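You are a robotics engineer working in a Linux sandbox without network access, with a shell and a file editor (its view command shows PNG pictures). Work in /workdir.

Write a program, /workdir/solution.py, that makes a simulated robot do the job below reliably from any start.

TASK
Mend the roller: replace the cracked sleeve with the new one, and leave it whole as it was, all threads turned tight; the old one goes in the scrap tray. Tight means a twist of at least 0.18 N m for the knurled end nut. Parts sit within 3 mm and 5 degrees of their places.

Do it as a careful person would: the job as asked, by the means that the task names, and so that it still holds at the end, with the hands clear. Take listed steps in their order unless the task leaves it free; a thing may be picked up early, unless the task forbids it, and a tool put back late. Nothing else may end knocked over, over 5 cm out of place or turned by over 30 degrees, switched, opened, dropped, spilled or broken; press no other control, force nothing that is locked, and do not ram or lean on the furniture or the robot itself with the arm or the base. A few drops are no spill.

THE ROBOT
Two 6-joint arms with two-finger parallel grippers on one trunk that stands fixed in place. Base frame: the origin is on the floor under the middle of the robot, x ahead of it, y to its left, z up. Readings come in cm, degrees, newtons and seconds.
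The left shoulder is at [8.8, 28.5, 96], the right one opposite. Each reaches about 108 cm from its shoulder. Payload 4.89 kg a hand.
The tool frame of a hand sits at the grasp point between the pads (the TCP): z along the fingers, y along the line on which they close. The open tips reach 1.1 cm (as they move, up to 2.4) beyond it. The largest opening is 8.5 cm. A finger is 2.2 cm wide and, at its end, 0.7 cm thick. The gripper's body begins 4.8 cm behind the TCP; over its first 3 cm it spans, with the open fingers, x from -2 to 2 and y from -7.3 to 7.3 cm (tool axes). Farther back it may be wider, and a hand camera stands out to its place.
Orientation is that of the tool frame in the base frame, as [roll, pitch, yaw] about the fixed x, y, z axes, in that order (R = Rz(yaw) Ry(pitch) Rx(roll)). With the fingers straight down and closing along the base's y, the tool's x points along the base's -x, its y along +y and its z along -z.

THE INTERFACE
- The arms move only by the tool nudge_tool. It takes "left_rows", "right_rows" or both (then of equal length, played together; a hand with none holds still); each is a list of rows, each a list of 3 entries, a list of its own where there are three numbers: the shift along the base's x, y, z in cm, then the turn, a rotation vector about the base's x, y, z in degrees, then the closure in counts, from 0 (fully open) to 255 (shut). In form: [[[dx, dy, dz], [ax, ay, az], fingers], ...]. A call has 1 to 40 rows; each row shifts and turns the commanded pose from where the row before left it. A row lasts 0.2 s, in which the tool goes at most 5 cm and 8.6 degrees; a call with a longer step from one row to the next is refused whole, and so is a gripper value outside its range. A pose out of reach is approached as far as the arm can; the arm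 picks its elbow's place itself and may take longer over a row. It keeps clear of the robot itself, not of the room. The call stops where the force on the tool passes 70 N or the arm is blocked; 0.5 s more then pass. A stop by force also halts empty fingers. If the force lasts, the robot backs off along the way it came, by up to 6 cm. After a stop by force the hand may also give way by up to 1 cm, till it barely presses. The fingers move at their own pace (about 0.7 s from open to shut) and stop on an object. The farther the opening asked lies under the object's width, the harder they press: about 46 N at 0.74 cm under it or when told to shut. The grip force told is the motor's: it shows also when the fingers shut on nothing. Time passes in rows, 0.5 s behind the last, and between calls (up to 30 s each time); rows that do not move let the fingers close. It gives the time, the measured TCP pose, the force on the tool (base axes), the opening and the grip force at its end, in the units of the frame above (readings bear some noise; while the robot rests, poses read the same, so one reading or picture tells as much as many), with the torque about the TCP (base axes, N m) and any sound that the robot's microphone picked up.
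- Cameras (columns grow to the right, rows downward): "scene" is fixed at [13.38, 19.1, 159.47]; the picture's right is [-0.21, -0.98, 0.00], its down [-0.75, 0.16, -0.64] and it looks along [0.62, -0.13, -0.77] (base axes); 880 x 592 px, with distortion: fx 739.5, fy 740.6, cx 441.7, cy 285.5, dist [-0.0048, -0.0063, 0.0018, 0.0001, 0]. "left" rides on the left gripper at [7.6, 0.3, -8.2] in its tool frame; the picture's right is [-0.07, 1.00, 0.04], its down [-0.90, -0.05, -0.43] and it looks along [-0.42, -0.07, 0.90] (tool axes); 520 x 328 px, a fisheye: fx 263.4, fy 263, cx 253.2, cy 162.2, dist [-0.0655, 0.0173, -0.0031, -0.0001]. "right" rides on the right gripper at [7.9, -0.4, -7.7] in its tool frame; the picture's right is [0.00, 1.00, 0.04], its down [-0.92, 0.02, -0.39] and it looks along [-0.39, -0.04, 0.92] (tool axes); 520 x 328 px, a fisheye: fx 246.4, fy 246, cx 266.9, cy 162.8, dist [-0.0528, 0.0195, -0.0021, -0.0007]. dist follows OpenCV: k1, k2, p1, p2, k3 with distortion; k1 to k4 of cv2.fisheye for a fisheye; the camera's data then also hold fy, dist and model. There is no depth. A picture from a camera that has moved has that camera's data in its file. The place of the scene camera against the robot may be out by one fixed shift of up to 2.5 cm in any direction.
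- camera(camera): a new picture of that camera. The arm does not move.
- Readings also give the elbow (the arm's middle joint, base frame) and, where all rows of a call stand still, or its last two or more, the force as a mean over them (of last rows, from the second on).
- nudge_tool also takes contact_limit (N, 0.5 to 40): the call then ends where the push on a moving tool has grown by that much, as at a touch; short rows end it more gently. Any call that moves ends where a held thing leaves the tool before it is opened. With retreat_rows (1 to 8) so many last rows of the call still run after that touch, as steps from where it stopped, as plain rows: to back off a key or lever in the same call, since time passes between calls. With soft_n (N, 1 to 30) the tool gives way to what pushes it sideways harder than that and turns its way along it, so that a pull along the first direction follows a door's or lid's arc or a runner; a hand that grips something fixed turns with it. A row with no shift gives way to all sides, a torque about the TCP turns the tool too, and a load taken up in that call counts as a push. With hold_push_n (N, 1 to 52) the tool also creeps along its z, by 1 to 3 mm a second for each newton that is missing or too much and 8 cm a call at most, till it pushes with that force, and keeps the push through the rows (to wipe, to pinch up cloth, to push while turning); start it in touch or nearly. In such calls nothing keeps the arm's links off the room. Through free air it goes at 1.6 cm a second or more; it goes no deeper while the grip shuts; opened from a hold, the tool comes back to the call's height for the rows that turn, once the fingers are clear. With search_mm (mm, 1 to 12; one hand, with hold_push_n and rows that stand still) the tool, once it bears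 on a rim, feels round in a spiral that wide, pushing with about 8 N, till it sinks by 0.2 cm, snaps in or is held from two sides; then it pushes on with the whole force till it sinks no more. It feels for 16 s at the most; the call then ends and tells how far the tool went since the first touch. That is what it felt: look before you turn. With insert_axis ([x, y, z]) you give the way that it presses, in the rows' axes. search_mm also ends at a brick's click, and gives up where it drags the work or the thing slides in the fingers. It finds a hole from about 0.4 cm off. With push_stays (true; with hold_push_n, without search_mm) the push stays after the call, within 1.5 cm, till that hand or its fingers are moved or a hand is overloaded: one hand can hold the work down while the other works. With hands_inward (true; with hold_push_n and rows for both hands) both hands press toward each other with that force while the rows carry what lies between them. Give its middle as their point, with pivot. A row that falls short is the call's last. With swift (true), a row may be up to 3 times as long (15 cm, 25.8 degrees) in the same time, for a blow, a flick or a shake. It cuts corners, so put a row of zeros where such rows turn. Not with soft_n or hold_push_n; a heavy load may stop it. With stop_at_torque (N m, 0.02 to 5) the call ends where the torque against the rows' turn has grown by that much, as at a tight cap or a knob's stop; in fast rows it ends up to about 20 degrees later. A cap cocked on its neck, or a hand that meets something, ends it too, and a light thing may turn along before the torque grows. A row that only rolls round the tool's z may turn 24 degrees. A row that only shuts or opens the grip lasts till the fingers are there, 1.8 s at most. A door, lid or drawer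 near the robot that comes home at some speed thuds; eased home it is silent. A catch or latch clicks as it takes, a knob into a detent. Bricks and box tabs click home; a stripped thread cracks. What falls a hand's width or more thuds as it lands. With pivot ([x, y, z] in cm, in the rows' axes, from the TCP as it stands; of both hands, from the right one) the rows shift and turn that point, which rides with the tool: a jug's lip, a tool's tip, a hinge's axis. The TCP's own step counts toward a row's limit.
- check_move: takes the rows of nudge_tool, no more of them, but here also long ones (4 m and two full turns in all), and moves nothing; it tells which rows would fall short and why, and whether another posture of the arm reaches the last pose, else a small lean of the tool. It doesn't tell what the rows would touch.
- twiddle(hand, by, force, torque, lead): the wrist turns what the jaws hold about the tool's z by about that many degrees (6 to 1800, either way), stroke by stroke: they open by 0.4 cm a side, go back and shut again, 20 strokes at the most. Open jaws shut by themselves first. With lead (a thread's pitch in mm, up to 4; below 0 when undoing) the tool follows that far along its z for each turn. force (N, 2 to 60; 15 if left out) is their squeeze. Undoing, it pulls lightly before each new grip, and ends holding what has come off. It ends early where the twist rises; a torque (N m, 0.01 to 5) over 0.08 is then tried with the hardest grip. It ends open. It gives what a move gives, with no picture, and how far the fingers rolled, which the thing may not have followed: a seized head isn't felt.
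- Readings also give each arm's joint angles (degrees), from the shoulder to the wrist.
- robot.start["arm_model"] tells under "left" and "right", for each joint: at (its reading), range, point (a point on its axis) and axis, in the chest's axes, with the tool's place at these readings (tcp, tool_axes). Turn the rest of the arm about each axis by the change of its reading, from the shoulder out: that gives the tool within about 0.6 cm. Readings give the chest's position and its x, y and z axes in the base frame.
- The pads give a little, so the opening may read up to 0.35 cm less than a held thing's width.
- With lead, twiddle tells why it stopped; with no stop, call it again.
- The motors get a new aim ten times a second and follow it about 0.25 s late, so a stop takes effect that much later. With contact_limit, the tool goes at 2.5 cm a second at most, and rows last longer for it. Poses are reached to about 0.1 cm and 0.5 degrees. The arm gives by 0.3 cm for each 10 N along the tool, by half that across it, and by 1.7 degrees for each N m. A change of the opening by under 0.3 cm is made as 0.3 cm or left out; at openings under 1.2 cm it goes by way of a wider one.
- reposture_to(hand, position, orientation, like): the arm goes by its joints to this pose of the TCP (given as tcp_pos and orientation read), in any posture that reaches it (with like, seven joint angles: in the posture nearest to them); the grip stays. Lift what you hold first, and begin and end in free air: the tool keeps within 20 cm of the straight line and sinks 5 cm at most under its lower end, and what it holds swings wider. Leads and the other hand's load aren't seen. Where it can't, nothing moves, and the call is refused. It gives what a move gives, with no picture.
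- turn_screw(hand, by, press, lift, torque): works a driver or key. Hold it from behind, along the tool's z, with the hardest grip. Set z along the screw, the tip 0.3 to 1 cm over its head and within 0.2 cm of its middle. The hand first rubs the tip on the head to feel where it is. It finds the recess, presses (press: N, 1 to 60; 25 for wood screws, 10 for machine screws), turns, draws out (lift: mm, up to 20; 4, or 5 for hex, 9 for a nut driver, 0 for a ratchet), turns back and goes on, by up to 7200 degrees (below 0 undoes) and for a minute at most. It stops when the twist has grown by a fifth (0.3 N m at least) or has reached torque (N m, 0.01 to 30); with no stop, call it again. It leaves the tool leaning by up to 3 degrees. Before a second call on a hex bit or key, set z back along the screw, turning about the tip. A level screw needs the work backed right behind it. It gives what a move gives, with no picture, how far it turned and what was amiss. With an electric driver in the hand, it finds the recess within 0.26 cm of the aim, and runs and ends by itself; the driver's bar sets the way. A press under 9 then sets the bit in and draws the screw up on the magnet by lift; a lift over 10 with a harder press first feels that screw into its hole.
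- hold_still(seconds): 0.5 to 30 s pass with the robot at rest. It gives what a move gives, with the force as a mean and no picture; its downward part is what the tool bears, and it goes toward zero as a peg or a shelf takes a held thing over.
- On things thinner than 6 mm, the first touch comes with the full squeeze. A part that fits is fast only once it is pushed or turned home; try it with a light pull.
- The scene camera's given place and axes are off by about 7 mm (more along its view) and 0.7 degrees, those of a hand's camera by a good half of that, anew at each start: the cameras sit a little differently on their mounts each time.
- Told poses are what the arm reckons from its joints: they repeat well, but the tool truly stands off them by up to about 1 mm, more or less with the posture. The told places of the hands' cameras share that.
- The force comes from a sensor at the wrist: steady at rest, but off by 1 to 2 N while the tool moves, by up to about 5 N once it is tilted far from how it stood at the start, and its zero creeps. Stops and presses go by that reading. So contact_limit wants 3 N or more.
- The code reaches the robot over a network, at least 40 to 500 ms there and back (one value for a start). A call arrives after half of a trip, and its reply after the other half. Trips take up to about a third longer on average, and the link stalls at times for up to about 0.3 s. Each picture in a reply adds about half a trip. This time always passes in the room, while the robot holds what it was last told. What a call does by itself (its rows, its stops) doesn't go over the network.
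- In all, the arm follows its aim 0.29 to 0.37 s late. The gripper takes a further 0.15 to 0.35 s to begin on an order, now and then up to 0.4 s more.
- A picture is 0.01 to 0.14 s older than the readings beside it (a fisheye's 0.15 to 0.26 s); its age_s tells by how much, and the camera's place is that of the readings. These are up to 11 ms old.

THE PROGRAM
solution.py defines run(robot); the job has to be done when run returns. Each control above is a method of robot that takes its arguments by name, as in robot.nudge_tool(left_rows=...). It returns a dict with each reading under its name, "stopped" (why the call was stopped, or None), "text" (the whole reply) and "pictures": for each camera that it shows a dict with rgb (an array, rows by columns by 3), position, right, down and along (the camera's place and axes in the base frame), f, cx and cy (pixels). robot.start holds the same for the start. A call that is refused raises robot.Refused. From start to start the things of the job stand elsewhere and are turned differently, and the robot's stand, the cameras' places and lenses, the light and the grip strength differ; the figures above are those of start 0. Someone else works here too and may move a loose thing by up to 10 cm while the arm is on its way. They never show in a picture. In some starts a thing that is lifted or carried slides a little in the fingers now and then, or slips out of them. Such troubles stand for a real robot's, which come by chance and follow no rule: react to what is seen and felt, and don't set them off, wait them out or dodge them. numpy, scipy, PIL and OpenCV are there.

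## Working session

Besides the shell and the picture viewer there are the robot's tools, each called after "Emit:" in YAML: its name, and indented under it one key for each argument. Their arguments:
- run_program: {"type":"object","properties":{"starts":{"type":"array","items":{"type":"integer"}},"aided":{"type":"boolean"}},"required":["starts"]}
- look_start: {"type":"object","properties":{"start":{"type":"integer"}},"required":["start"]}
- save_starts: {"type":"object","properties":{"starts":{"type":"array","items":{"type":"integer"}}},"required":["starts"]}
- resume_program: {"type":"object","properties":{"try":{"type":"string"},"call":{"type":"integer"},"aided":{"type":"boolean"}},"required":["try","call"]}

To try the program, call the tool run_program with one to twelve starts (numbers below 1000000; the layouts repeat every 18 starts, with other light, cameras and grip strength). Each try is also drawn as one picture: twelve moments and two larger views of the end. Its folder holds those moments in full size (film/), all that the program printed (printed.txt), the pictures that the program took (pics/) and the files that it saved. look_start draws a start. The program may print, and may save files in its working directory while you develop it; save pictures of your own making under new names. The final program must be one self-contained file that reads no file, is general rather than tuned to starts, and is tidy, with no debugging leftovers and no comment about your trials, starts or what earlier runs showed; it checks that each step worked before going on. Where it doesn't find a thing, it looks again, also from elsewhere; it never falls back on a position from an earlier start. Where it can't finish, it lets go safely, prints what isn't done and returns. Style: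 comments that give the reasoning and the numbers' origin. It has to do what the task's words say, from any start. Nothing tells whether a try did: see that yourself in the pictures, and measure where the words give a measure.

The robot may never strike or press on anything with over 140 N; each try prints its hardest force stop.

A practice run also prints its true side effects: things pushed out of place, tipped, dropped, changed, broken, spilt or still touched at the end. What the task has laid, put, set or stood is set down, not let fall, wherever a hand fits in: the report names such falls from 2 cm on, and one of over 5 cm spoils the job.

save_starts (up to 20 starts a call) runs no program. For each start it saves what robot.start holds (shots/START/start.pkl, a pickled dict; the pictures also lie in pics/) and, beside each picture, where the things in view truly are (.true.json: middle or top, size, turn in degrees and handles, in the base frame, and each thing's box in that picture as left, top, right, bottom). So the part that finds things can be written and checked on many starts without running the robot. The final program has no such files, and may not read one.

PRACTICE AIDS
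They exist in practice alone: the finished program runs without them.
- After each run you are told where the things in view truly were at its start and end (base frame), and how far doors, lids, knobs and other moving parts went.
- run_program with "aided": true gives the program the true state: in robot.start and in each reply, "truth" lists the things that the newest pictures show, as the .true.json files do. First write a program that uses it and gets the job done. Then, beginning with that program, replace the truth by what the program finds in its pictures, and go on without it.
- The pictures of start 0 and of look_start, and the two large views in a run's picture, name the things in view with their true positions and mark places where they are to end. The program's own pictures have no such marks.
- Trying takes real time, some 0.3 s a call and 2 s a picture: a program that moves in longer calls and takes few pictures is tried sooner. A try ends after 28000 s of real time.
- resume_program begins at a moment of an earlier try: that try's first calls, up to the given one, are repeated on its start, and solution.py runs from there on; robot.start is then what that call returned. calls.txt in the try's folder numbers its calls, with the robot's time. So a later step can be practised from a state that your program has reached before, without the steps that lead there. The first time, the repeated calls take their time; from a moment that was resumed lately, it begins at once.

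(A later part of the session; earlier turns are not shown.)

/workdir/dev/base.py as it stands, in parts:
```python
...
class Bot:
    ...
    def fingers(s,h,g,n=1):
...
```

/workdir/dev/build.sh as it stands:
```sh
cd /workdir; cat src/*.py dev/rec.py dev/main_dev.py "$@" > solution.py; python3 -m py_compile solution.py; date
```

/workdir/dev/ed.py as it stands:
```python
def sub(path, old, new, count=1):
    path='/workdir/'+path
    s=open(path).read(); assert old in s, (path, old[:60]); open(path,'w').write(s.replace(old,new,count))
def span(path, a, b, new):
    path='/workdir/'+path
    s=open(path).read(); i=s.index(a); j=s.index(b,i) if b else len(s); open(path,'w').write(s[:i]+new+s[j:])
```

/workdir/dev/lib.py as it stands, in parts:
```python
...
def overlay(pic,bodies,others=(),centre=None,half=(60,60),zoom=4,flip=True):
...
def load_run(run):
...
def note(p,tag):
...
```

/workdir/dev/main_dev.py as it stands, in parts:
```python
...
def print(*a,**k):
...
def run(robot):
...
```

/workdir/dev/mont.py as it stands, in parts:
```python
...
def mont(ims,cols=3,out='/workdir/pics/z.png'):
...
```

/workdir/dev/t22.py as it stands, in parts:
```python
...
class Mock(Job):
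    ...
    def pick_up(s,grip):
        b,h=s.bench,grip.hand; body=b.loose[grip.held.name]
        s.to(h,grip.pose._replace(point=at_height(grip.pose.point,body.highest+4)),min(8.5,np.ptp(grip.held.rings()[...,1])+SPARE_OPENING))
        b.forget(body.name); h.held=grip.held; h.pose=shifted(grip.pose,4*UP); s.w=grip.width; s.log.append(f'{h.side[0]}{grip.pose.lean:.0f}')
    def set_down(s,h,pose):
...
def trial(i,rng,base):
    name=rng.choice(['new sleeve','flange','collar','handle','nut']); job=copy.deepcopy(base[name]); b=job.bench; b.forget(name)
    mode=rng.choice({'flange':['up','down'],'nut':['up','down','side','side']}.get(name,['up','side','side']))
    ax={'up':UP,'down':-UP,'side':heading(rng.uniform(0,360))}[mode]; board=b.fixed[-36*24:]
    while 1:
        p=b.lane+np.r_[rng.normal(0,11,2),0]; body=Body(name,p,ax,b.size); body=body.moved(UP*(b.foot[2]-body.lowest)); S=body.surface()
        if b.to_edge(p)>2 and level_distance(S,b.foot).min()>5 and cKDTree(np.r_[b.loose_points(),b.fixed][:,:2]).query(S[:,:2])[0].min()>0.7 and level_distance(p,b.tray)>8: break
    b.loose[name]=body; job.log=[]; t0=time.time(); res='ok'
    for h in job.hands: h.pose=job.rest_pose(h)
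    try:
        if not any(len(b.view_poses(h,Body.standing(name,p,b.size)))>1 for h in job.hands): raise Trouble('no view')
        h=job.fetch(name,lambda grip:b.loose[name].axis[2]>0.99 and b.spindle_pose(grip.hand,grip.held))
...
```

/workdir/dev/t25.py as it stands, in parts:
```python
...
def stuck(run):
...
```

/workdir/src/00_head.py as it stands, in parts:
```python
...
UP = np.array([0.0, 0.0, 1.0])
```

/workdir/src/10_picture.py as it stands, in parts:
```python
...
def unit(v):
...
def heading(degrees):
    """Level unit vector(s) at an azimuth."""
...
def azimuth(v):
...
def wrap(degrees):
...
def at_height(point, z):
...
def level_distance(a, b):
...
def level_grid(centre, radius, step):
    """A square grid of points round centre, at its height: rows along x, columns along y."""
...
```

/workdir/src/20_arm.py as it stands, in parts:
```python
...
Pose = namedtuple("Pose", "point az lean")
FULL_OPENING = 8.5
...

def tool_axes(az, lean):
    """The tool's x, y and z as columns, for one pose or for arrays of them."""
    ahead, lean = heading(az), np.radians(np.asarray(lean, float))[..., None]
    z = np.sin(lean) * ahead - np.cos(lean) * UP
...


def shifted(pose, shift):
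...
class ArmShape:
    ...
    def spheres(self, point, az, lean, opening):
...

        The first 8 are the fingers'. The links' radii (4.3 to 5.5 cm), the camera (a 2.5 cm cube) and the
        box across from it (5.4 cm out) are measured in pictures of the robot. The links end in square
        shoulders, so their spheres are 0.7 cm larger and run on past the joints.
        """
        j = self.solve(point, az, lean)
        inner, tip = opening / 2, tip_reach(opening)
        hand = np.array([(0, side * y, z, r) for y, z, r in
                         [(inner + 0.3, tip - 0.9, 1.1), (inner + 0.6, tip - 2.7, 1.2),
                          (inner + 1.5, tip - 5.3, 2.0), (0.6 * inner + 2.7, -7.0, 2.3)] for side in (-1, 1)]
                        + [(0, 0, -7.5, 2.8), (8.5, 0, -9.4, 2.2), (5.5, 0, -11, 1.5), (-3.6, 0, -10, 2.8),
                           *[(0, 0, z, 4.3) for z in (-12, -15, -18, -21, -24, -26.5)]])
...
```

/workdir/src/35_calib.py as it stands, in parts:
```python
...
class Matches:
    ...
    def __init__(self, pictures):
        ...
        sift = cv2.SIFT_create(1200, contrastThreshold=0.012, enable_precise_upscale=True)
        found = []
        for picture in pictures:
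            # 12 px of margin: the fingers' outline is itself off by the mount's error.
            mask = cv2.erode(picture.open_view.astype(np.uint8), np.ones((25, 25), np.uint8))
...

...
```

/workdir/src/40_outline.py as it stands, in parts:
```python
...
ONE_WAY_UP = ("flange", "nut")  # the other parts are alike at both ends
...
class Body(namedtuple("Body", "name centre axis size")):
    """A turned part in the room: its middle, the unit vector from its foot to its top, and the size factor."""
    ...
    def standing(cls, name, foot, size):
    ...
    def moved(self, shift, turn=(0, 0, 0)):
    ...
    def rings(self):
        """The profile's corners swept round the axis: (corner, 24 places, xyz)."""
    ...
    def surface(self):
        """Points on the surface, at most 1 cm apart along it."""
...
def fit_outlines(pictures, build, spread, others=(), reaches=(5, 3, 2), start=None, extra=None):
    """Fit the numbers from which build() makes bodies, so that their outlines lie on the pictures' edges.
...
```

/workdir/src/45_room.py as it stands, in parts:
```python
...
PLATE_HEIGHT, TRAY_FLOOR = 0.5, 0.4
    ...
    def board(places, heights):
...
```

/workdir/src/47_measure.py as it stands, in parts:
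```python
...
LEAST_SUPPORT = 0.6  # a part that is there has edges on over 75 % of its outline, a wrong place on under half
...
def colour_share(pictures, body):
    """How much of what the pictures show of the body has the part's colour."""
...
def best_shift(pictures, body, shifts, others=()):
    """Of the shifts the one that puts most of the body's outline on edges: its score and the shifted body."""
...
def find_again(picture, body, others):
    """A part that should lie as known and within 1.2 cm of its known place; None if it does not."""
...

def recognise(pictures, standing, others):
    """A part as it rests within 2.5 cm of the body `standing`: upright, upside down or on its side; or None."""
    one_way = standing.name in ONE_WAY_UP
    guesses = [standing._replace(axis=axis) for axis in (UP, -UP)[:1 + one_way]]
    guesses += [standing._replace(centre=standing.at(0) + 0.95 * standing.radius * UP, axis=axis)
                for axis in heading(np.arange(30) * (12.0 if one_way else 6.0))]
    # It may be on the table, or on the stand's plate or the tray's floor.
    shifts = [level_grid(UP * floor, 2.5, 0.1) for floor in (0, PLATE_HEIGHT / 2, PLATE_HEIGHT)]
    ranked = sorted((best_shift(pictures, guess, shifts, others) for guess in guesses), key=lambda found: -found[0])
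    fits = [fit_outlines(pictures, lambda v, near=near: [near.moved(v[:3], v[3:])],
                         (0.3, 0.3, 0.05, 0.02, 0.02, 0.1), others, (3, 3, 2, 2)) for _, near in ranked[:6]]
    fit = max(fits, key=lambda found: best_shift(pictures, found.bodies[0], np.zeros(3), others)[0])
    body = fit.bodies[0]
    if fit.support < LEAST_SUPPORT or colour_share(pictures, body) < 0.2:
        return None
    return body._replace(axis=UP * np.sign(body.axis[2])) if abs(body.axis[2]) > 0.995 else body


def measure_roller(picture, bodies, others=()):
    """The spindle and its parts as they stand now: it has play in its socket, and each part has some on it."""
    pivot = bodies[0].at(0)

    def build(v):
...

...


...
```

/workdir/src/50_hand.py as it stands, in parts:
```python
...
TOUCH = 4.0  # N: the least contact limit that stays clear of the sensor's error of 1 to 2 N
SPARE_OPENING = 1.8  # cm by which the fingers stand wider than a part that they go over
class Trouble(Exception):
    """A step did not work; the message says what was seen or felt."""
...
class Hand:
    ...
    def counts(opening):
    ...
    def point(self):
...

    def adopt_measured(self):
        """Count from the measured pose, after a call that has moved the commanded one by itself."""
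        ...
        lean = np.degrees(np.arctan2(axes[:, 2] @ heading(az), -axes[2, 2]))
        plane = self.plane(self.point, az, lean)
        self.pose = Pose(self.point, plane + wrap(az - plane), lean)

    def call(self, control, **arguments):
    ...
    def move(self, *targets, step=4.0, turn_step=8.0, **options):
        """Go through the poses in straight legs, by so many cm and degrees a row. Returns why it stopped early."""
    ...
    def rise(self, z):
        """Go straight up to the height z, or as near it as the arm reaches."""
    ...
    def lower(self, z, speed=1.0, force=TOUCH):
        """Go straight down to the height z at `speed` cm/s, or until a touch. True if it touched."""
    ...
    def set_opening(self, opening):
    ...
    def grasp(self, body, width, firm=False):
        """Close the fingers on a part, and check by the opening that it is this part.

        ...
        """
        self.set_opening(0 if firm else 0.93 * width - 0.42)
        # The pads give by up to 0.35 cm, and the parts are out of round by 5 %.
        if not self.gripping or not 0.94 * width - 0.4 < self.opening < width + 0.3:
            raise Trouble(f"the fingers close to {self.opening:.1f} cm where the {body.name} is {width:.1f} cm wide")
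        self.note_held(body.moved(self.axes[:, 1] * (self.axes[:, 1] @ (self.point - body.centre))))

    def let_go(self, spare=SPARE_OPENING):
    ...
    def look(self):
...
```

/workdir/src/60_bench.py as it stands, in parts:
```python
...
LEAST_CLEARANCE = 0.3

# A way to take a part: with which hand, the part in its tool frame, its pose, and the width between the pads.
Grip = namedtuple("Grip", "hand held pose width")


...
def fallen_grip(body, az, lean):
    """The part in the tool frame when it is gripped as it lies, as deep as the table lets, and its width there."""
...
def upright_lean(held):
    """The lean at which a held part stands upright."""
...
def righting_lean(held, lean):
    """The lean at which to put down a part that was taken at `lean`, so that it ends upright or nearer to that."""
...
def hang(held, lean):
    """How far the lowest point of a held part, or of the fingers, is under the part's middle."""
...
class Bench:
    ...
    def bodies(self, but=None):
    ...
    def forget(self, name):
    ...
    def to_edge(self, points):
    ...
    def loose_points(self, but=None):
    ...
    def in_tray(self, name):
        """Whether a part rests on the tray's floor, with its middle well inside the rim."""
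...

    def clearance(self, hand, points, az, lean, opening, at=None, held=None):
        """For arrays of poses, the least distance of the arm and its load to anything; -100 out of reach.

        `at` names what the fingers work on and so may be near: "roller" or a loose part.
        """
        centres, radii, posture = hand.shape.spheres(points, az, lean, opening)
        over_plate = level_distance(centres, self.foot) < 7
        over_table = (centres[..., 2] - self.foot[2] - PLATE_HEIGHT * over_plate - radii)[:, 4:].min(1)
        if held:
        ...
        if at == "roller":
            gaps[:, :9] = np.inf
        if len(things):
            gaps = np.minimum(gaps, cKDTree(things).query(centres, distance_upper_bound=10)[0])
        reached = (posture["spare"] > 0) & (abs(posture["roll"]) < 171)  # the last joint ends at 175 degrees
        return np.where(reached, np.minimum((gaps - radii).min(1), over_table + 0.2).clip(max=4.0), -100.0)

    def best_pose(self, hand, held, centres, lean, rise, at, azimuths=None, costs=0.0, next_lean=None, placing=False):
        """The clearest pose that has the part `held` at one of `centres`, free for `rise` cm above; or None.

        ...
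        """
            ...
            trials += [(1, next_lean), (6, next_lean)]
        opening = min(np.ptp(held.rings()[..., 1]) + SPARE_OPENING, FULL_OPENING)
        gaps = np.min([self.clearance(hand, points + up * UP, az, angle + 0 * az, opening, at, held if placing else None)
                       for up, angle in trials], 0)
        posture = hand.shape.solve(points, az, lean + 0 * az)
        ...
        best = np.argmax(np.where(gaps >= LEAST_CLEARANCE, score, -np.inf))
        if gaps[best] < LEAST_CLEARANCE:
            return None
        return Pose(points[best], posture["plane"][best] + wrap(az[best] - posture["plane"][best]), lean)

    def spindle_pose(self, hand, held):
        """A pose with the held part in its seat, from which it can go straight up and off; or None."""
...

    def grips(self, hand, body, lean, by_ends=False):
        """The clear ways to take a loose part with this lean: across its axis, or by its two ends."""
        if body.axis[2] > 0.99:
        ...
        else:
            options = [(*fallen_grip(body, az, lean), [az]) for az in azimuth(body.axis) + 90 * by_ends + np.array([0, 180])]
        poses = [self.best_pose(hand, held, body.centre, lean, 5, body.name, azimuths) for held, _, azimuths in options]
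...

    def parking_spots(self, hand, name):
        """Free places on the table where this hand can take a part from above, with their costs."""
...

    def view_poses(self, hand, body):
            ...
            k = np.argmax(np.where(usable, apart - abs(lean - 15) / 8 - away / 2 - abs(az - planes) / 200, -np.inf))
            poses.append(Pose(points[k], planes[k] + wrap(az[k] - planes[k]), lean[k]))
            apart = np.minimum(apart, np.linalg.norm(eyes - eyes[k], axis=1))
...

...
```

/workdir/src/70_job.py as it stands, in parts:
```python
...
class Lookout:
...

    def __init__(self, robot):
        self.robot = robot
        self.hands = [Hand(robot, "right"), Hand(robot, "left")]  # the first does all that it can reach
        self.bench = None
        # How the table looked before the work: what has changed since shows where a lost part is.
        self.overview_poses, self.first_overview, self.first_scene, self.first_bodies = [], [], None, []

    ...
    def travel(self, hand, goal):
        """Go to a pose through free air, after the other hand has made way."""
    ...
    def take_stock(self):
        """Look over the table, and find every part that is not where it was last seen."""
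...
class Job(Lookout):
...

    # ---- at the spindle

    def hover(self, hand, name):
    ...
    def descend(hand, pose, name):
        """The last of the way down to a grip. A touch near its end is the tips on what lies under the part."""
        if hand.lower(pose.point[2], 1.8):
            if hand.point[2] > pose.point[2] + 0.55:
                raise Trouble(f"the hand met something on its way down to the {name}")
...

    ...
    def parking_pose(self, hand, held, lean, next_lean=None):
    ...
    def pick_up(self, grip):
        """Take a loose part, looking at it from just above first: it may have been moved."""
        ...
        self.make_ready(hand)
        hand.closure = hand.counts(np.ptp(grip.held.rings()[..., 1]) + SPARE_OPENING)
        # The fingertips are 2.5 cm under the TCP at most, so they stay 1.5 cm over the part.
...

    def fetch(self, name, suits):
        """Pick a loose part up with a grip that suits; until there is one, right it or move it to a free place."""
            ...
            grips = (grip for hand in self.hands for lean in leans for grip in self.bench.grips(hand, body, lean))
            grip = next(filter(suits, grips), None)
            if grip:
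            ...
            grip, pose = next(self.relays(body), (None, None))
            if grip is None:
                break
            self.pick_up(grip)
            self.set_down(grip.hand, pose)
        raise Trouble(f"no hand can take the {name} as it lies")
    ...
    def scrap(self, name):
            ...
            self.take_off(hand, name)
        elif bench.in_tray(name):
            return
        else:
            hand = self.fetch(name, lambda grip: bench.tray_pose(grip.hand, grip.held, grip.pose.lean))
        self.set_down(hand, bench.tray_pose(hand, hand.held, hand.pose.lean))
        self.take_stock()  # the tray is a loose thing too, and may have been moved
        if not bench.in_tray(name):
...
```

View /workdir/pics/z.png

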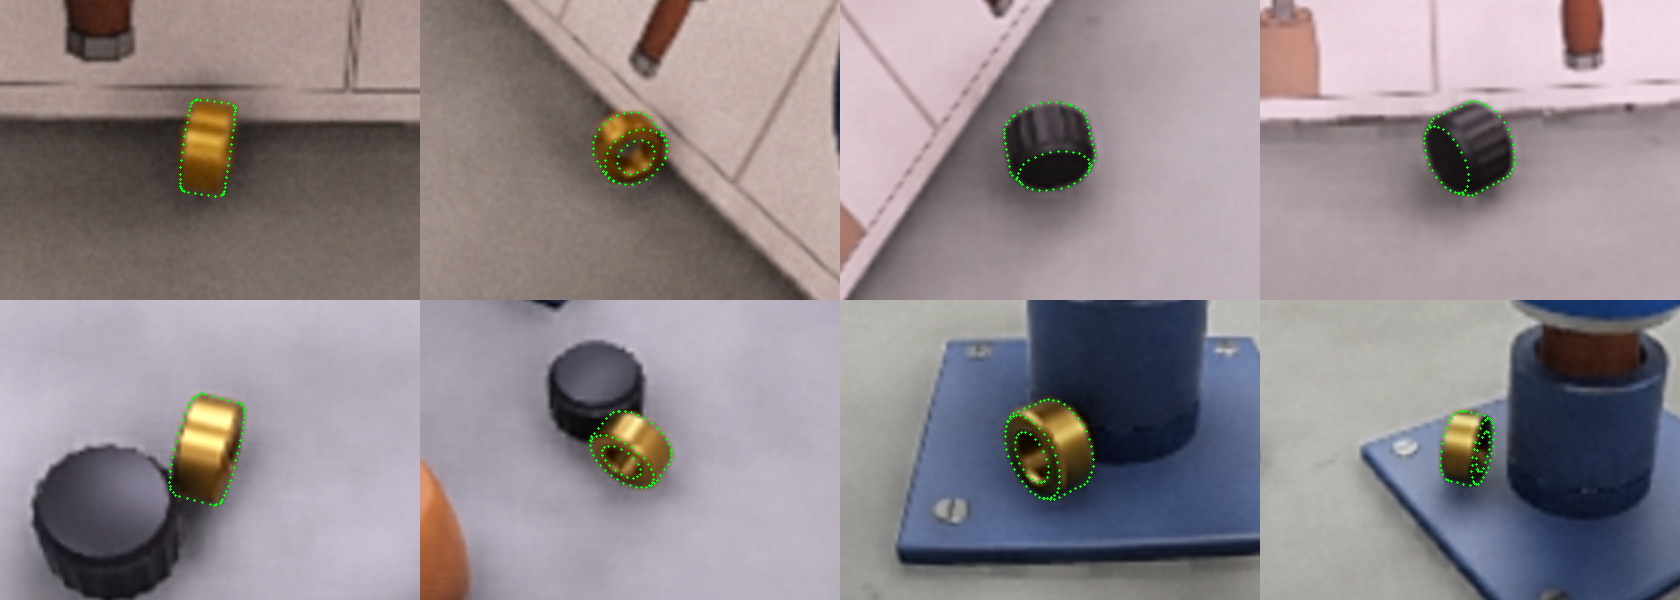

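```bash
cd /workdir/dev; python3 - <<'E'
from ed import *
sub('src/20_arm.py','''        The first 8 are the fingers'. The links' radii (4.3 to 5.5 cm), the camera (a 2.5 cm cube) and the
        box across from it (5.4 cm out) are measured in pictures of the robot. The links end in square
        shoulders, so their spheres are 0.7 cm larger and run on past the joints.
''','''        The links' radii (4.3 to 5.5 cm), the camera (a 2.5 cm cube) and the box across from it (5.4 cm out)
        are measured in pictures of the robot. The links end in square shoulders, so their spheres are
        0.7 cm larger and run on past the joints.
''')
sub('src/20_arm.py','''        hand = np.array([(0, side * y, z, r) for y, z, r in
                         [(inner + 0.3, tip - 0.9, 1.1), (inner + 0.6, tip - 2.7, 1.2),
                          (inner + 1.5, tip - 5.3, 2.0), (0.6 * inner + 2.7, -7.0, 2.3)] for side in (-1, 1)]
''','''        finger = [*((x, inner + 0.35, tip - back, 0.6) for x in (-0.55, 0.55) for back in (0.55, 1.5)),
                  (0, inner + 0.6, tip - 2.7, 1.2), (0, inner + 1.5, tip - 5.3, 2.0), (0, 0.6 * inner + 2.7, -7.0, 2.3)]
        hand = np.array([(x, side * y, z, radius) for x, y, z, radius in finger for side in (-1, 1)]
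''')
sub('src/20_arm.py','''

def tool_axes''','''PAD_SPHERES, GRIPPER_SPHERES = 10, 15  # so many of an arm's first spheres cover the pads, and all up to the palm


def tool_axes''')
sub('src/60_bench.py','radii)[:, 4:].min(1)','radii)[:, PAD_SPHERES:].min(1)')
sub('src/60_bench.py','gaps[:, :9] = np.inf','gaps[:, :GRIPPER_SPHERES] = np.inf')
sub('src/60_bench.py','opening, at=None, held=None):','opening, at=None, held=None, graze=0.0):')
sub('src/60_bench.py','''may be near: "roller" or a loose part.
''','''may be near: "roller" or a loose part.
        The pads count as farther off by `graze`.
''')
sub('src/60_bench.py','''        reached = (posture["spare"] > 0)''','''        gaps[:, :PAD_SPHERES] += graze
        reached = (posture["spare"] > 0)''')
sub('src/60_bench.py','''# A way to take a part: with which hand, the part in its tool frame, its pose, and the width between the pads.
Grip = namedtuple("Grip", "hand held pose width")
''','''# A way to take a part: with which hand, the part in its tool frame, its pose, the width between the pads
# (None if the part may turn as they close), and the level part of the way back out.
Grip = namedtuple("Grip", "hand held pose width aside", defaults=[None, np.zeros(3)])


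def opening_for(held):
    """The opening with which the fingers go over a part that is to be held like this."""
    return min(np.ptp(held.rings()[..., 1]) + SPARE_OPENING, FULL_OPENING)
''')
sub('src/60_bench.py','''        opening = min(np.ptp(held.rings()[..., 1]) + SPARE_OPENING, FULL_OPENING)
        gaps = np.min([self.clearance(hand, points + up * UP, az, angle + 0 * az, opening, at, held if placing else None)
                       for up, angle in trials], 0)''','''        gaps = np.min([self.clearance(hand, points + up * UP, az, angle + 0 * az, opening_for(held), at,
                                      held if placing else None) for up, angle in trials], 0)''')
sub('src/60_bench.py','''    def grips(self, hand, body, lean, by_ends=False):
        """The clear ways to take a loose part with this lean: across its axis, or by its two ends."""''','''    def grips(self, hand, body, lean):
        """The clear ways to take a loose part squarely across its axis with this lean."""''')
sub('src/60_bench.py','azimuth(body.axis) + 90 * by_ends + np.array([0, 180])','azimuth(body.axis) + np.array([0, 180])')
sub('src/60_bench.py','''    def parking_spots(self''','''    def cramped_grips(self, hand, body):
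        """Ways to get a part that has rolled up against something, the best first.

        They may be askew, have the part near one finger or near the pads' edge, and come in along the fingers.
        """
        found, plane = [], hand.plane(body.centre)
        for lean, turn in itertools.product((0.0, -25, 25, -45, 45, -60), range(0, 360, 15)):
            az = plane + wrap(azimuth(body.axis) + turn - plane)
            held, aside = fallen_grip(body, az, lean)[0], -0.08 * lean * heading(az)
            held = held.moved(-held.centre * (0, 1, 0))
            play = (opening_for(held) - np.ptp(held.rings()[..., 1])) / 2 - 0.2
            skew = abs(held.axis[1]) * np.hypot(held.axis[0], held.axis[2])
            offsets = np.array(list(itertools.product((0, -0.6, 0.6), (0, -play, play), [0])))
            points = body.centre - (held.centre + offsets) @ tool_axes(az, lean).T
            ways = (points[:, None] + np.array([0, 0.25, 0.6, 1.1])[:, None] * (4 * UP + aside)).reshape(-1, 3)
            gaps = self.clearance(hand, ways, np.full(len(ways), az), np.full(len(ways), lean), opening_for(held),
                                  body.name, graze=0.6).reshape(len(points), -1).min(1)
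            scores = np.minimum(gaps, 1.2) - skew - 0.2 * np.linalg.norm(offsets, axis=1)
            k = scores.argmax()
            if play > 0 and gaps[k] > LEAST_CLEARANCE:
                found.append((scores[k], Grip(hand, held.moved(offsets[k]), Pose(points[k], az, lean), None, aside)))
        return [grip for _, grip in sorted(found, key=lambda option: -option[0])]

    def parking_spots(self''')
sub('src/50_hand.py','''        self.set_opening(0 if firm else 0.93 * width - 0.42)
        # The pads give by up to 0.35 cm, and the parts are out of round by 5 %.
        if not self.gripping or not 0.94 * width - 0.4 < self.opening < width + 0.3:
            raise Trouble(f"the fingers close to {self.opening:.1f} cm where the {body.name} is {width:.1f} cm wide")
''','''        least, most = (width, width) if width else (min(body.length, 2 * body.radius), np.hypot(body.length, 2 * body.radius))
        self.set_opening(0 if firm else 0.93 * least - 0.42)
        # The pads give by up to 0.35 cm, and the parts are out of round by 5 %.
        if not self.gripping or not 0.94 * least - 0.4 < self.opening < most + 0.3:
            raise Trouble(f"the fingers close to {self.opening:.1f} cm where the {body.name} is {least:.1f} cm wide")
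''')
sub('src/70_job.py','''        if hand.lower(pose.point[2], 1.8):
            if hand.point[2] > pose.point[2] + 0.55:''','''        if hand.move(hand.pose._replace(point=pose.point), step=0.36, contact_limit=TOUCH):
            if hand.point[2] > pose.point[2] + 0.55:''')
span('src/70_job.py','        hand.closure = hand.counts(np.ptp(grip','    def fetch(','''        hand.closure = hand.counts(opening_for(grip.held))
        # The fingertips are 2.5 cm under the TCP at most, so they stay 1.5 cm over the part.
        self.failed_grips.append(grip)  # until it has worked
        self.travel(hand, grip.pose._replace(point=at_height(grip.pose.point + grip.aside, body.highest + 4)))
        seen = find_again(hand.look(), body, bench.bodies(but=name))
        bench.forget(name)
        if seen is None:
            raise Trouble(f"the {name} is not where it was")
        pose = shifted(grip.pose, seen.centre - body.centre)
        hand.move(shifted(hand.pose, seen.centre - body.centre - UP - grip.aside / 4))
        try:
            self.descend(hand, pose, name)
            hand.grasp(seen._replace(axis=seen.axis * np.sign(seen.axis @ hand.axes @ grip.held.axis)), grip.width)
            self.failed_grips.clear()
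        finally:
            if not hand.held:
                hand.set_opening(opening_for(grip.held))
            hand.move(shifted(pose, 4 * UP + grip.aside), step=1.5)

    def untried(self, grip):
        """Whether the grip differs from all that have failed since the last good one."""
        return not any(other.hand is grip.hand and np.allclose(other.pose[1:], grip.pose[1:], atol=7)
                       and level_distance(other.pose.point, grip.pose.point) < 1 for other in self.failed_grips)

    def relays(self, body):
        """Grips, each with a place to put the part down: first those that right it, then those that only move it."""
        for rights, hand, lean in itertools.product((True, False), self.hands, (0.0, -25, 25, -50, 40, -45, 45, -60)):
            for grip in filter(self.untried, self.bench.grips(hand, body, lean)):
                after = righting_lean(grip.held, lean) if rights else lean
                # A part that is left on its side will next be taken from its top end, at 45 degrees.
                rest = wrap(upright_lean(grip.held) - after)
                next_lean = -np.copysign(45, rest) if abs(rest) > 80 else None
                if -68 <= after <= 50 and (pose := self.parking_pose(hand, grip.held, after, next_lean)):
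                    yield grip, pose
        for hand in self.hands:
            for grip in filter(self.untried, self.bench.cramped_grips(hand, body)):
                if pose := self.parking_pose(hand, grip.held.moved(-grip.held.centre * (0, 1, 0)), grip.pose.lean):
                    yield grip, pose

''')
sub('src/70_job.py','grip = next(filter(suits, grips), None)','grip = next(filter(suits, filter(self.untried, grips)), None)')
sub('src/70_job.py','''            if grip is None:
                break
            self.pick_up(grip)''','''            if grip is None:
                self.failed_grips.clear()  # they get another chance
                break
            self.pick_up(grip)''')
sub('src/70_job.py','''    # ---- at the spindle
''','''    def __init__(self, robot):
        super().__init__(robot)
        self.failed_grips = []

    # ---- at the spindle
''')
sub('dev/t22.py',"at_height(grip.pose.point,body.highest+4)","at_height(grip.pose.point+grip.aside,body.highest+4)")
sub('dev/t22.py',"h.held=grip.held; h.pose=shifted(grip.pose,4*UP); s.w=grip.width; s.log.append(f'{h.side[0]}{grip.pose.lean:.0f}')","h.held=grip.held.moved(-grip.held.centre*(0,1,0)); h.pose=shifted(grip.pose,4*UP+grip.aside); s.w=grip.width or opening_for(grip.held)-1.8; s.log.append(f'{h.side[0]}{grip.pose.lean:.0f}'+'*'*(not grip.width))")
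span('dev/t22.py',"    while 1:\n","    b.loose[name]=body; job.log","""    tree=cKDTree(np.r_[b.loose_points(),b.tray_rim-2*UP,b.fixed,np.concatenate([x.surface() for x in b.roller]),np.linspace(board[:72],np.roll(board[:72],-1,0),4)[:,np.r_[0:35,36:71]].reshape(-1,3)])
    while 1:
        p=b.lane+np.r_[rng.normal(0,5,2),0]; body=Body(name,p,ax,b.size); body=body.moved(UP*(b.foot[2]-body.lowest)); S=body.surface()
        if cKDTree(tree.data[:,:2]).query(S[:,:2])[0].min()<1: continue
        d=heading(azimuth(ax)+rng.choice([-90,90])+rng.normal(0,20)) if mode=='side' else heading(rng.uniform(0,360))
        for k in range(300):
            if tree.query(S+d*0.1*k)[0].min()<0.3: break
        body=body.moved(d*0.1*k); S=body.surface(); p=at_height(body.centre,b.foot[2])
        if level_distance(p,b.foot)<4.5: body=body.moved(UP*0.5)
        if b.to_edge(p)>2 and k<299: break
""")
E
cat > t26.py <<'E'
from t25 import *
for i in (0,10,15,5):
    j,body,P=stuck(f'018_start{i}'); b=j.bench; t0=time.time()
    g,p=next(j.relays(body),(None,None))
    print(i,g and (g.hand.side,g.held.centre,g.held.axis,g.pose[1:]),time.time()-t0)
    try: j.fetch(body.name,lambda grip:b.loose[body.name].axis[2]>0.99 and b.spindle_pose(grip.hand,grip.held))
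    except Trouble as e: print(e)
    print(j.log)
E
python3 t26.py; export OMP_NUM_THREADS=1 OPENBLAS_NUM_THREADS=1; time python3 t22.py
```

```text
0 ('right', array([0.21, 0.  , 1.97]), array([-0.01,  1.  , -0.01]), (np.float64(43.227676103930925), 25)) 1.2617974281311035
['r25*', '>25', 'r25', '>-64', 'r0']
10 ('left', array([-0.85, -0.7 ,  1.77]), array([-0.79,  0.5 , -0.36]), (np.float64(151.81797832198032), -25)) 1.2298924922943115
['l-25*', '>-25', 'l0', '>0', 'l25', '>-65', 'l0']
15 ('right', array([-0.6 ,  0.7 ,  1.97]), array([-0.,  1., -0.]), (np.float64(175.16576655560436), 0.0)) 1.339932918548584
['r0*', '>0', 'r25', '>-65', 'r0']
5 ('right', array([-0.25,  0.  ,  2.19]), array([-0.5 ,  0.  , -0.86]), (np.float64(129.84498843351338), -60)) 1.0697109699249268
['r-60*', '>-60', 'r25', '>-65', 'r0']
ok 1.0 time [1.3 2.4 3.9]
real	3m25.630s
user	6m37.882s
sys	0m0.801s
```

```bash
cd /workdir/dev; python3 - <<'E'
from ed import *
sub('src/50_hand.py','''    def adopt_measured(self):''','''    def unwound(self, point, az, lean):
        """The pose with its azimuth counted as the wrist gets there: within half a turn of the arm's plane."""
        plane = self.plane(point, az, lean)
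        return Pose(point, plane + wrap(az - plane), lean)

    def adopt_measured(self):''')
sub('src/50_hand.py','''        plane = self.plane(self.point, az, lean)
        self.pose = Pose(self.point, plane + wrap(az - plane), lean)
''','''        self.pose = self.unwound(self.point, az, lean)
''')
sub('src/60_bench.py','''        if gaps[best] < LEAST_CLEARANCE:
            return None
        return Pose(points[best], posture["plane"][best] + wrap(az[best] - posture["plane"][best]), lean)
''','''        return hand.unwound(points[best], az[best], lean) if gaps[best] >= LEAST_CLEARANCE else None
''')
sub('src/60_bench.py','''        found, plane = [], hand.plane(body.centre)
        for lean, turn in itertools.product((0.0, -25, 25, -45, 45, -60), range(0, 360, 15)):
            az = plane + wrap(azimuth(body.axis) + turn - plane)
''','''        found = []
        for lean, az in itertools.product((0.0, -25, 25, -45, 45, -60), azimuth(body.axis) + np.arange(0, 360, 15)):
''')
sub('src/60_bench.py','Pose(points[k], az, lean), None, aside','hand.unwound(points[k], az, lean), None, aside')
sub('src/60_bench.py','poses.append(Pose(points[k], planes[k] + wrap(az[k] - planes[k]), lean[k]))','poses.append(hand.unwound(points[k], az[k], lean[k]))')
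span('src/47_measure.py','def recognise','def measure_roller','''def recognise(pictures, standing, others):
    """A part as it rests within 2.5 cm of the body `standing`, or None."""
    floor, ends = standing.lowest, (1, -1)[:1 + (standing.name in ONE_WAY_UP)]
    # It is on an end or on its side, on the table, the stand's plate or the tray's floor; or else it leans on an edge.
    flat = [*(end * UP for end in ends), *heading(np.arange(30) * 6.0 * len(ends))]
    leaning = [unit(end * UP + slope * side) for end in ends for slope, count in ((0.2, 8), (0.45, 12), (2.7, 18))
               for side in heading(np.arange(count) * 360 / count)]
    shifts = [level_grid(UP * height, 2.5, 0.1) for height in (0, PLATE_HEIGHT / 2, PLATE_HEIGHT)]
    for axes, tilt in ((flat, 0.02), (leaning, 0.1)):
        guesses = (standing._replace(axis=axis) for axis in axes)
        ranked = sorted((best_shift(pictures, guess.moved(UP * (floor - guess.lowest)), shifts, others) for guess in guesses),
                        key=lambda found: -found[0])
        fits = [fit_outlines(pictures, lambda v, near=near: [near.moved(v[:3], v[3:])],
                             (0.3, 0.3, 0.05, tilt, tilt, 0.1), others, (3, 3, 2, 2)) for _, near in ranked[:6]]
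        fit = max(fits, key=lambda found: best_shift(pictures, found.bodies[0], np.zeros(3), others)[0])
        body = fit.bodies[0]
        if fit.support > LEAST_SUPPORT and colour_share(pictures, body) > 0.2:
            return body._replace(axis=UP * np.sign(body.axis[2])) if abs(body.axis[2]) > 0.995 else body
    return None


''')
sub('src/70_job.py','''        elif bench.in_tray(name):
            return
        else:
''','''        elif bench.in_tray(name) and self.sleeve_settled:
            return
        else:
            self.sleeve_settled = bench.in_tray(name)  # one that has fallen in is set down properly, if that works at once
''')
sub('src/70_job.py','''        self.take_stock()  # the tray is a loose''','''        self.sleeve_settled = True
        self.take_stock()  # the tray is a loose''')
sub('src/70_job.py','''        self.failed_grips = []
''','''        self.failed_grips, self.sleeve_settled = [], False
''')
E
cat > t27.py <<'E'
from lib import *
import sys
def work(run):
    P,B=load_run(run.split('/')[-1]); out=[]
    for k,p in enumerate(P):
        if 'rec' in p.data:
            n,st,oth=p.data['rec']; t0=time.time(); r=recognise(P[k-n+1:k+1],Body(*st),[Body(*o) for o in oth]); old=note(p,'recognise')
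            out.append(f"{st[0][:3]}:"+(f"{np.linalg.norm(r.centre-old.centre):.2f},{r.axis@old.axis:.2f}" if r and old else f"{bool(old)}/{bool(r)}")+f"({time.time()-t0:.0f})")
    return run[8:]+' '+' '.join(out)
from multiprocessing import Pool
print(*Pool(2).map(work,sys.argv[1:]),sep='\n')
E
export OMP_NUM_THREADS=1 OPENBLAS_NUM_THREADS=1; python3 t27.py ../runs/018* ../runs/016_start{9,12} ../runs/017_start{4,13,14}; python3 t26.py | grep '^\['
```

```text
018_start0 fla:False/False(3) fla:False/False(3) fla:False/False(3) fla:False/False(3) fla:0.00,1.00(1) col:0.01,1.00(1)
018_start1 fla:0.00,1.00(1) col:0.00,1.00(1) nut:0.02,1.00(1) nut:0.00,1.00(1)
018_start10 fla:0.00,1.00(1) col:0.00,1.00(1) nut:0.01,1.00(1)
018_start11 fla:0.00,1.00(1) nut:0.00,1.00(1) col:0.00,1.00(1) nut:0.04,1.00(1) nut:0.00,1.00(1)
018_start13 fla:0.00,1.00(1) col:0.00,1.00(1) nut:0.01,1.00(1) nut:0.00,1.00(1)
018_start15 fla:0.00,1.00(1) col:0.01,1.00(1)
018_start17 fla:0.00,1.00(1) col:0.00,1.00(1) nut:0.00,1.00(1) nut:0.00,1.00(1)
018_start2 fla:0.00,1.00(1) col:0.00,1.00(1) nut:0.00,1.00(1)
018_start3 fla:0.00,1.00(1) col:0.00,1.00(1) nut:0.00,1.00(1) nut:0.00,1.00(1)
018_start5 fla:0.00,1.00(1) col:0.01,1.00(1)
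018_start6 fla:False/False(3) fla:False/False(3) fla:0.00,1.00(1) col:0.00,1.00(1) col:0.00,1.00(1) nut:0.00,1.00(1)
018_start8 fla:0.00,1.00(1) col:0.00,1.00(1) nut:0.01,1.00(1) nut:0.00,1.00(1)
016_start9 new:0.00,1.00(1) han:0.01,1.00(1) han:0.00,1.00(1) han:0.01,1.00(1)
016_start12 han:0.00,1.00(1) new:0.00,1.00(1) new:0.01,1.00(1) new:0.00,1.00(1) new:0.01,1.00(1)
017_start4 fla:0.00,1.00(1) old:0.01,1.00(1) fla:0.00,1.00(1)
017_start13 han:0.01,1.00(1)
017_start14 nut:0.03,1.00(1) nut:0.00,1.00(1) nut:0.00,1.00(1)
['r25*', '>25', 'r25', '>-64', 'r0']
['l-25*', '>-25', 'l0', '>0', 'l25', '>-65', 'l0']
['r0*', '>0', 'r25', '>-65', 'r0']
['r-60*', '>-60', 'r25', '>-65', 'r0']
```

```bash
cd /workdir/dev; grep "changed" ../runs/018_start0/dbg.txt | grep flange| cut -c1-130 | head -5; grep "changed" ../runs/018_start6/dbg.txt | grep flange| cut -c1-130 | head -4; cat > t28.py <<'E'
from lib import *
ims=[]
for run in ('018_start0','018_start6'):
    P,B=load_run(run); c=np.array(P[50].data['truth']['end flange']['centre'])
    ims+=[overlay(p,[],centre=c,half=(55,40),zoom=3) for p in P[43:48]]
mont(ims,5)
E
python3 t28.py
```

```text
#135 t309 s37 changed   flange [[67.1, -1.4], [83.6, -15.5], [88.1, -8.3], [71.9, 0.1]] 4
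#173 t389 s47 changed   flange [[68.9, 19.0], [88.1, -8.0], [83.6, -15.5], [71.9, -0.2]] 7
#199 t462 s60 changed   flange [[63.8, 24.4], [91.4, -9.2], [52.1, 14.5], [74.3, 2.5]] 10
#134 t314 s37 changed   flange [[49.5, -3.5], [79.8, -21.5], [69.0, 4.3], [87.6, -28.1]] 4
#172 t394 s47 changed   flange [[55.8, 6.7], [79.8, -21.5], [63.0, -0.8], [75.3, -27.8]] 7
```

View /workdir/pics/z.png

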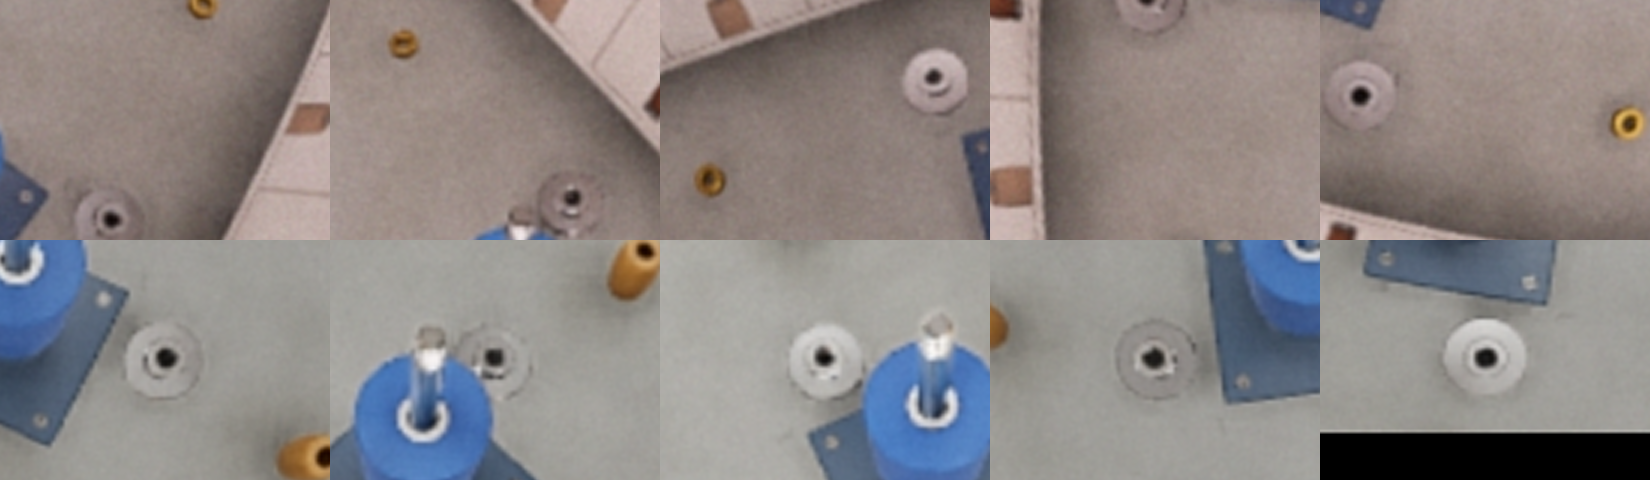

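```bash
cd /workdir/dev; cat > inject.py <<'E'

def INJECT(job):
    fit=job.fit; done=set()
    def messy(name):
        b=job.bench; rng=np.random.default_rng(int(b.foot[0]*100)+len(done)+SEED)
        if name in done or name not in MESSY or name not in b.loose or b.loose[name].axis[2]<0.99: return fit(name)
        done.add(name); mode=rng.choice(MESSY[name]); h=job.hands[0]
        if mode=='no': return fit(name)
        for _ in range(200):
            l0,l1={'flip':(42.,-68.),'roll':[(25.,-65.),(40.,-50.)][rng.integers(2)],'edge':[(40.,40.),(-40.,-40.)][rng.integers(2)]}[mode]; G=b.grips(h,b.loose[name],l0)
            if not G: continue
            g=G[0]; p=b.lane+np.r_[rng.normal(0,6,2),0]; azs=None; z=0.1
            if mode=='roll':
                board=b.fixed[-36*24:][:36]; target=[b.foot,board[level_distance(board,p).argmin()],board[level_distance(board,p).argmin()],*[x.centre for x in b.loose.values() if x.name not in(name,'old sleeve')]]; target=target[rng.integers(len(target))]
                d=heading(azimuth(target-p)+rng.normal(0,4)); azs=azimuth(d)+np.array([90,-90])
                if b.to_edge(p+20*d)<3 and target is not b.foot: continue
            if mode=='edge':
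                a=job.robot.start['truth']; a=[x for x in a if x['name']=='cracked sleeve'][0]['yaw']+90*rng.integers(4); p=b.foot+heading(a)*(4.5+0.3)+heading(a+90)*rng.uniform(-3,3); z=0.7
            elif level_distance(p,b.foot)<9: continue
            pose=b.best_pose(h,g.held,p+UP*(hang(g.held,l1)+z),l1,6,name,azs,placing=mode!='edge')
            if pose and b.to_edge(p)>10: break
        else: return fit(name)
        job.pick_up(g); job.travel(h,shifted(pose,4*UP)); h.lower(pose.point[2]); r=h.held.radius
        if mode=='roll':
            w=min(8.5,2*r+3); h.set_opening(w); q=shifted(h.pose,d*(w/2-r+1.0)); h.move(q,shifted(q,5*UP),step=3)
        else: h.let_go(); h.rise(h.point[2]+4)
        job.robot.hold_still(seconds=2)
        raise Trouble(f'INJECTED {name} {mode} {p[:2]}')
    job.fit=messy
    pick=job.pick_up
    def pick2(g):
        if not g.width: print('cramped',g.held.name,g.hand.side,g.held.centre[:2],g.held.axis,g.pose.lean)
        pick(g)
    job.pick_up=pick2
E
cat > cfg.py <<'E'
SEED=0; MESSY={'new sleeve':['roll','no'],'flange':['flip','flip','edge'],'collar':['roll','roll','edge'],'handle':['roll','no'],'nut':['roll','roll','edge']}
E
cat > short.sh <<'E'
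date; cd /workdir/dev; for r in ../runs/$1*; do echo "== $r $(grep 's1 spot' $r/dbg.txt | awk '{print $NF}')"; grep -E ">>>|Error|recognise" $r/dbg.txt | sed -E 's/ t[0-9]+ / /; s/(tilt [0-9]+\/[0-9]+).*/\1/; s/>>> (Trouble: )?//; s/err \[[^]]*\] //; s/recognise /R /; s/(ax \[[^]]*\]).*/\1/' | cut -c1-100 | uniq -f1 | tr '\n' '|'; echo; done
E
bash build.sh dev/inject.py dev/cfg.py; python3 t21.py | awk '{print $1,$2,$NF}' | tr '\n' '|'
```

```text
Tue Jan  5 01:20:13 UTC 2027
0 l147 7.0|1 l142 4.9|2 r158 5.2|3 l140 5.4|4 r198 7.2|5 r156 6.3|6 r190 5.7|7 r150 5.1|8 l137 6.1|9 r189 5.3|10 l146 6.3|11 r237 7.2|12 r157 5.6|13 r192 6.5|14 r186 5.6|15 r182 5.6|16 r172 6.0|17 r191 7.4|
```

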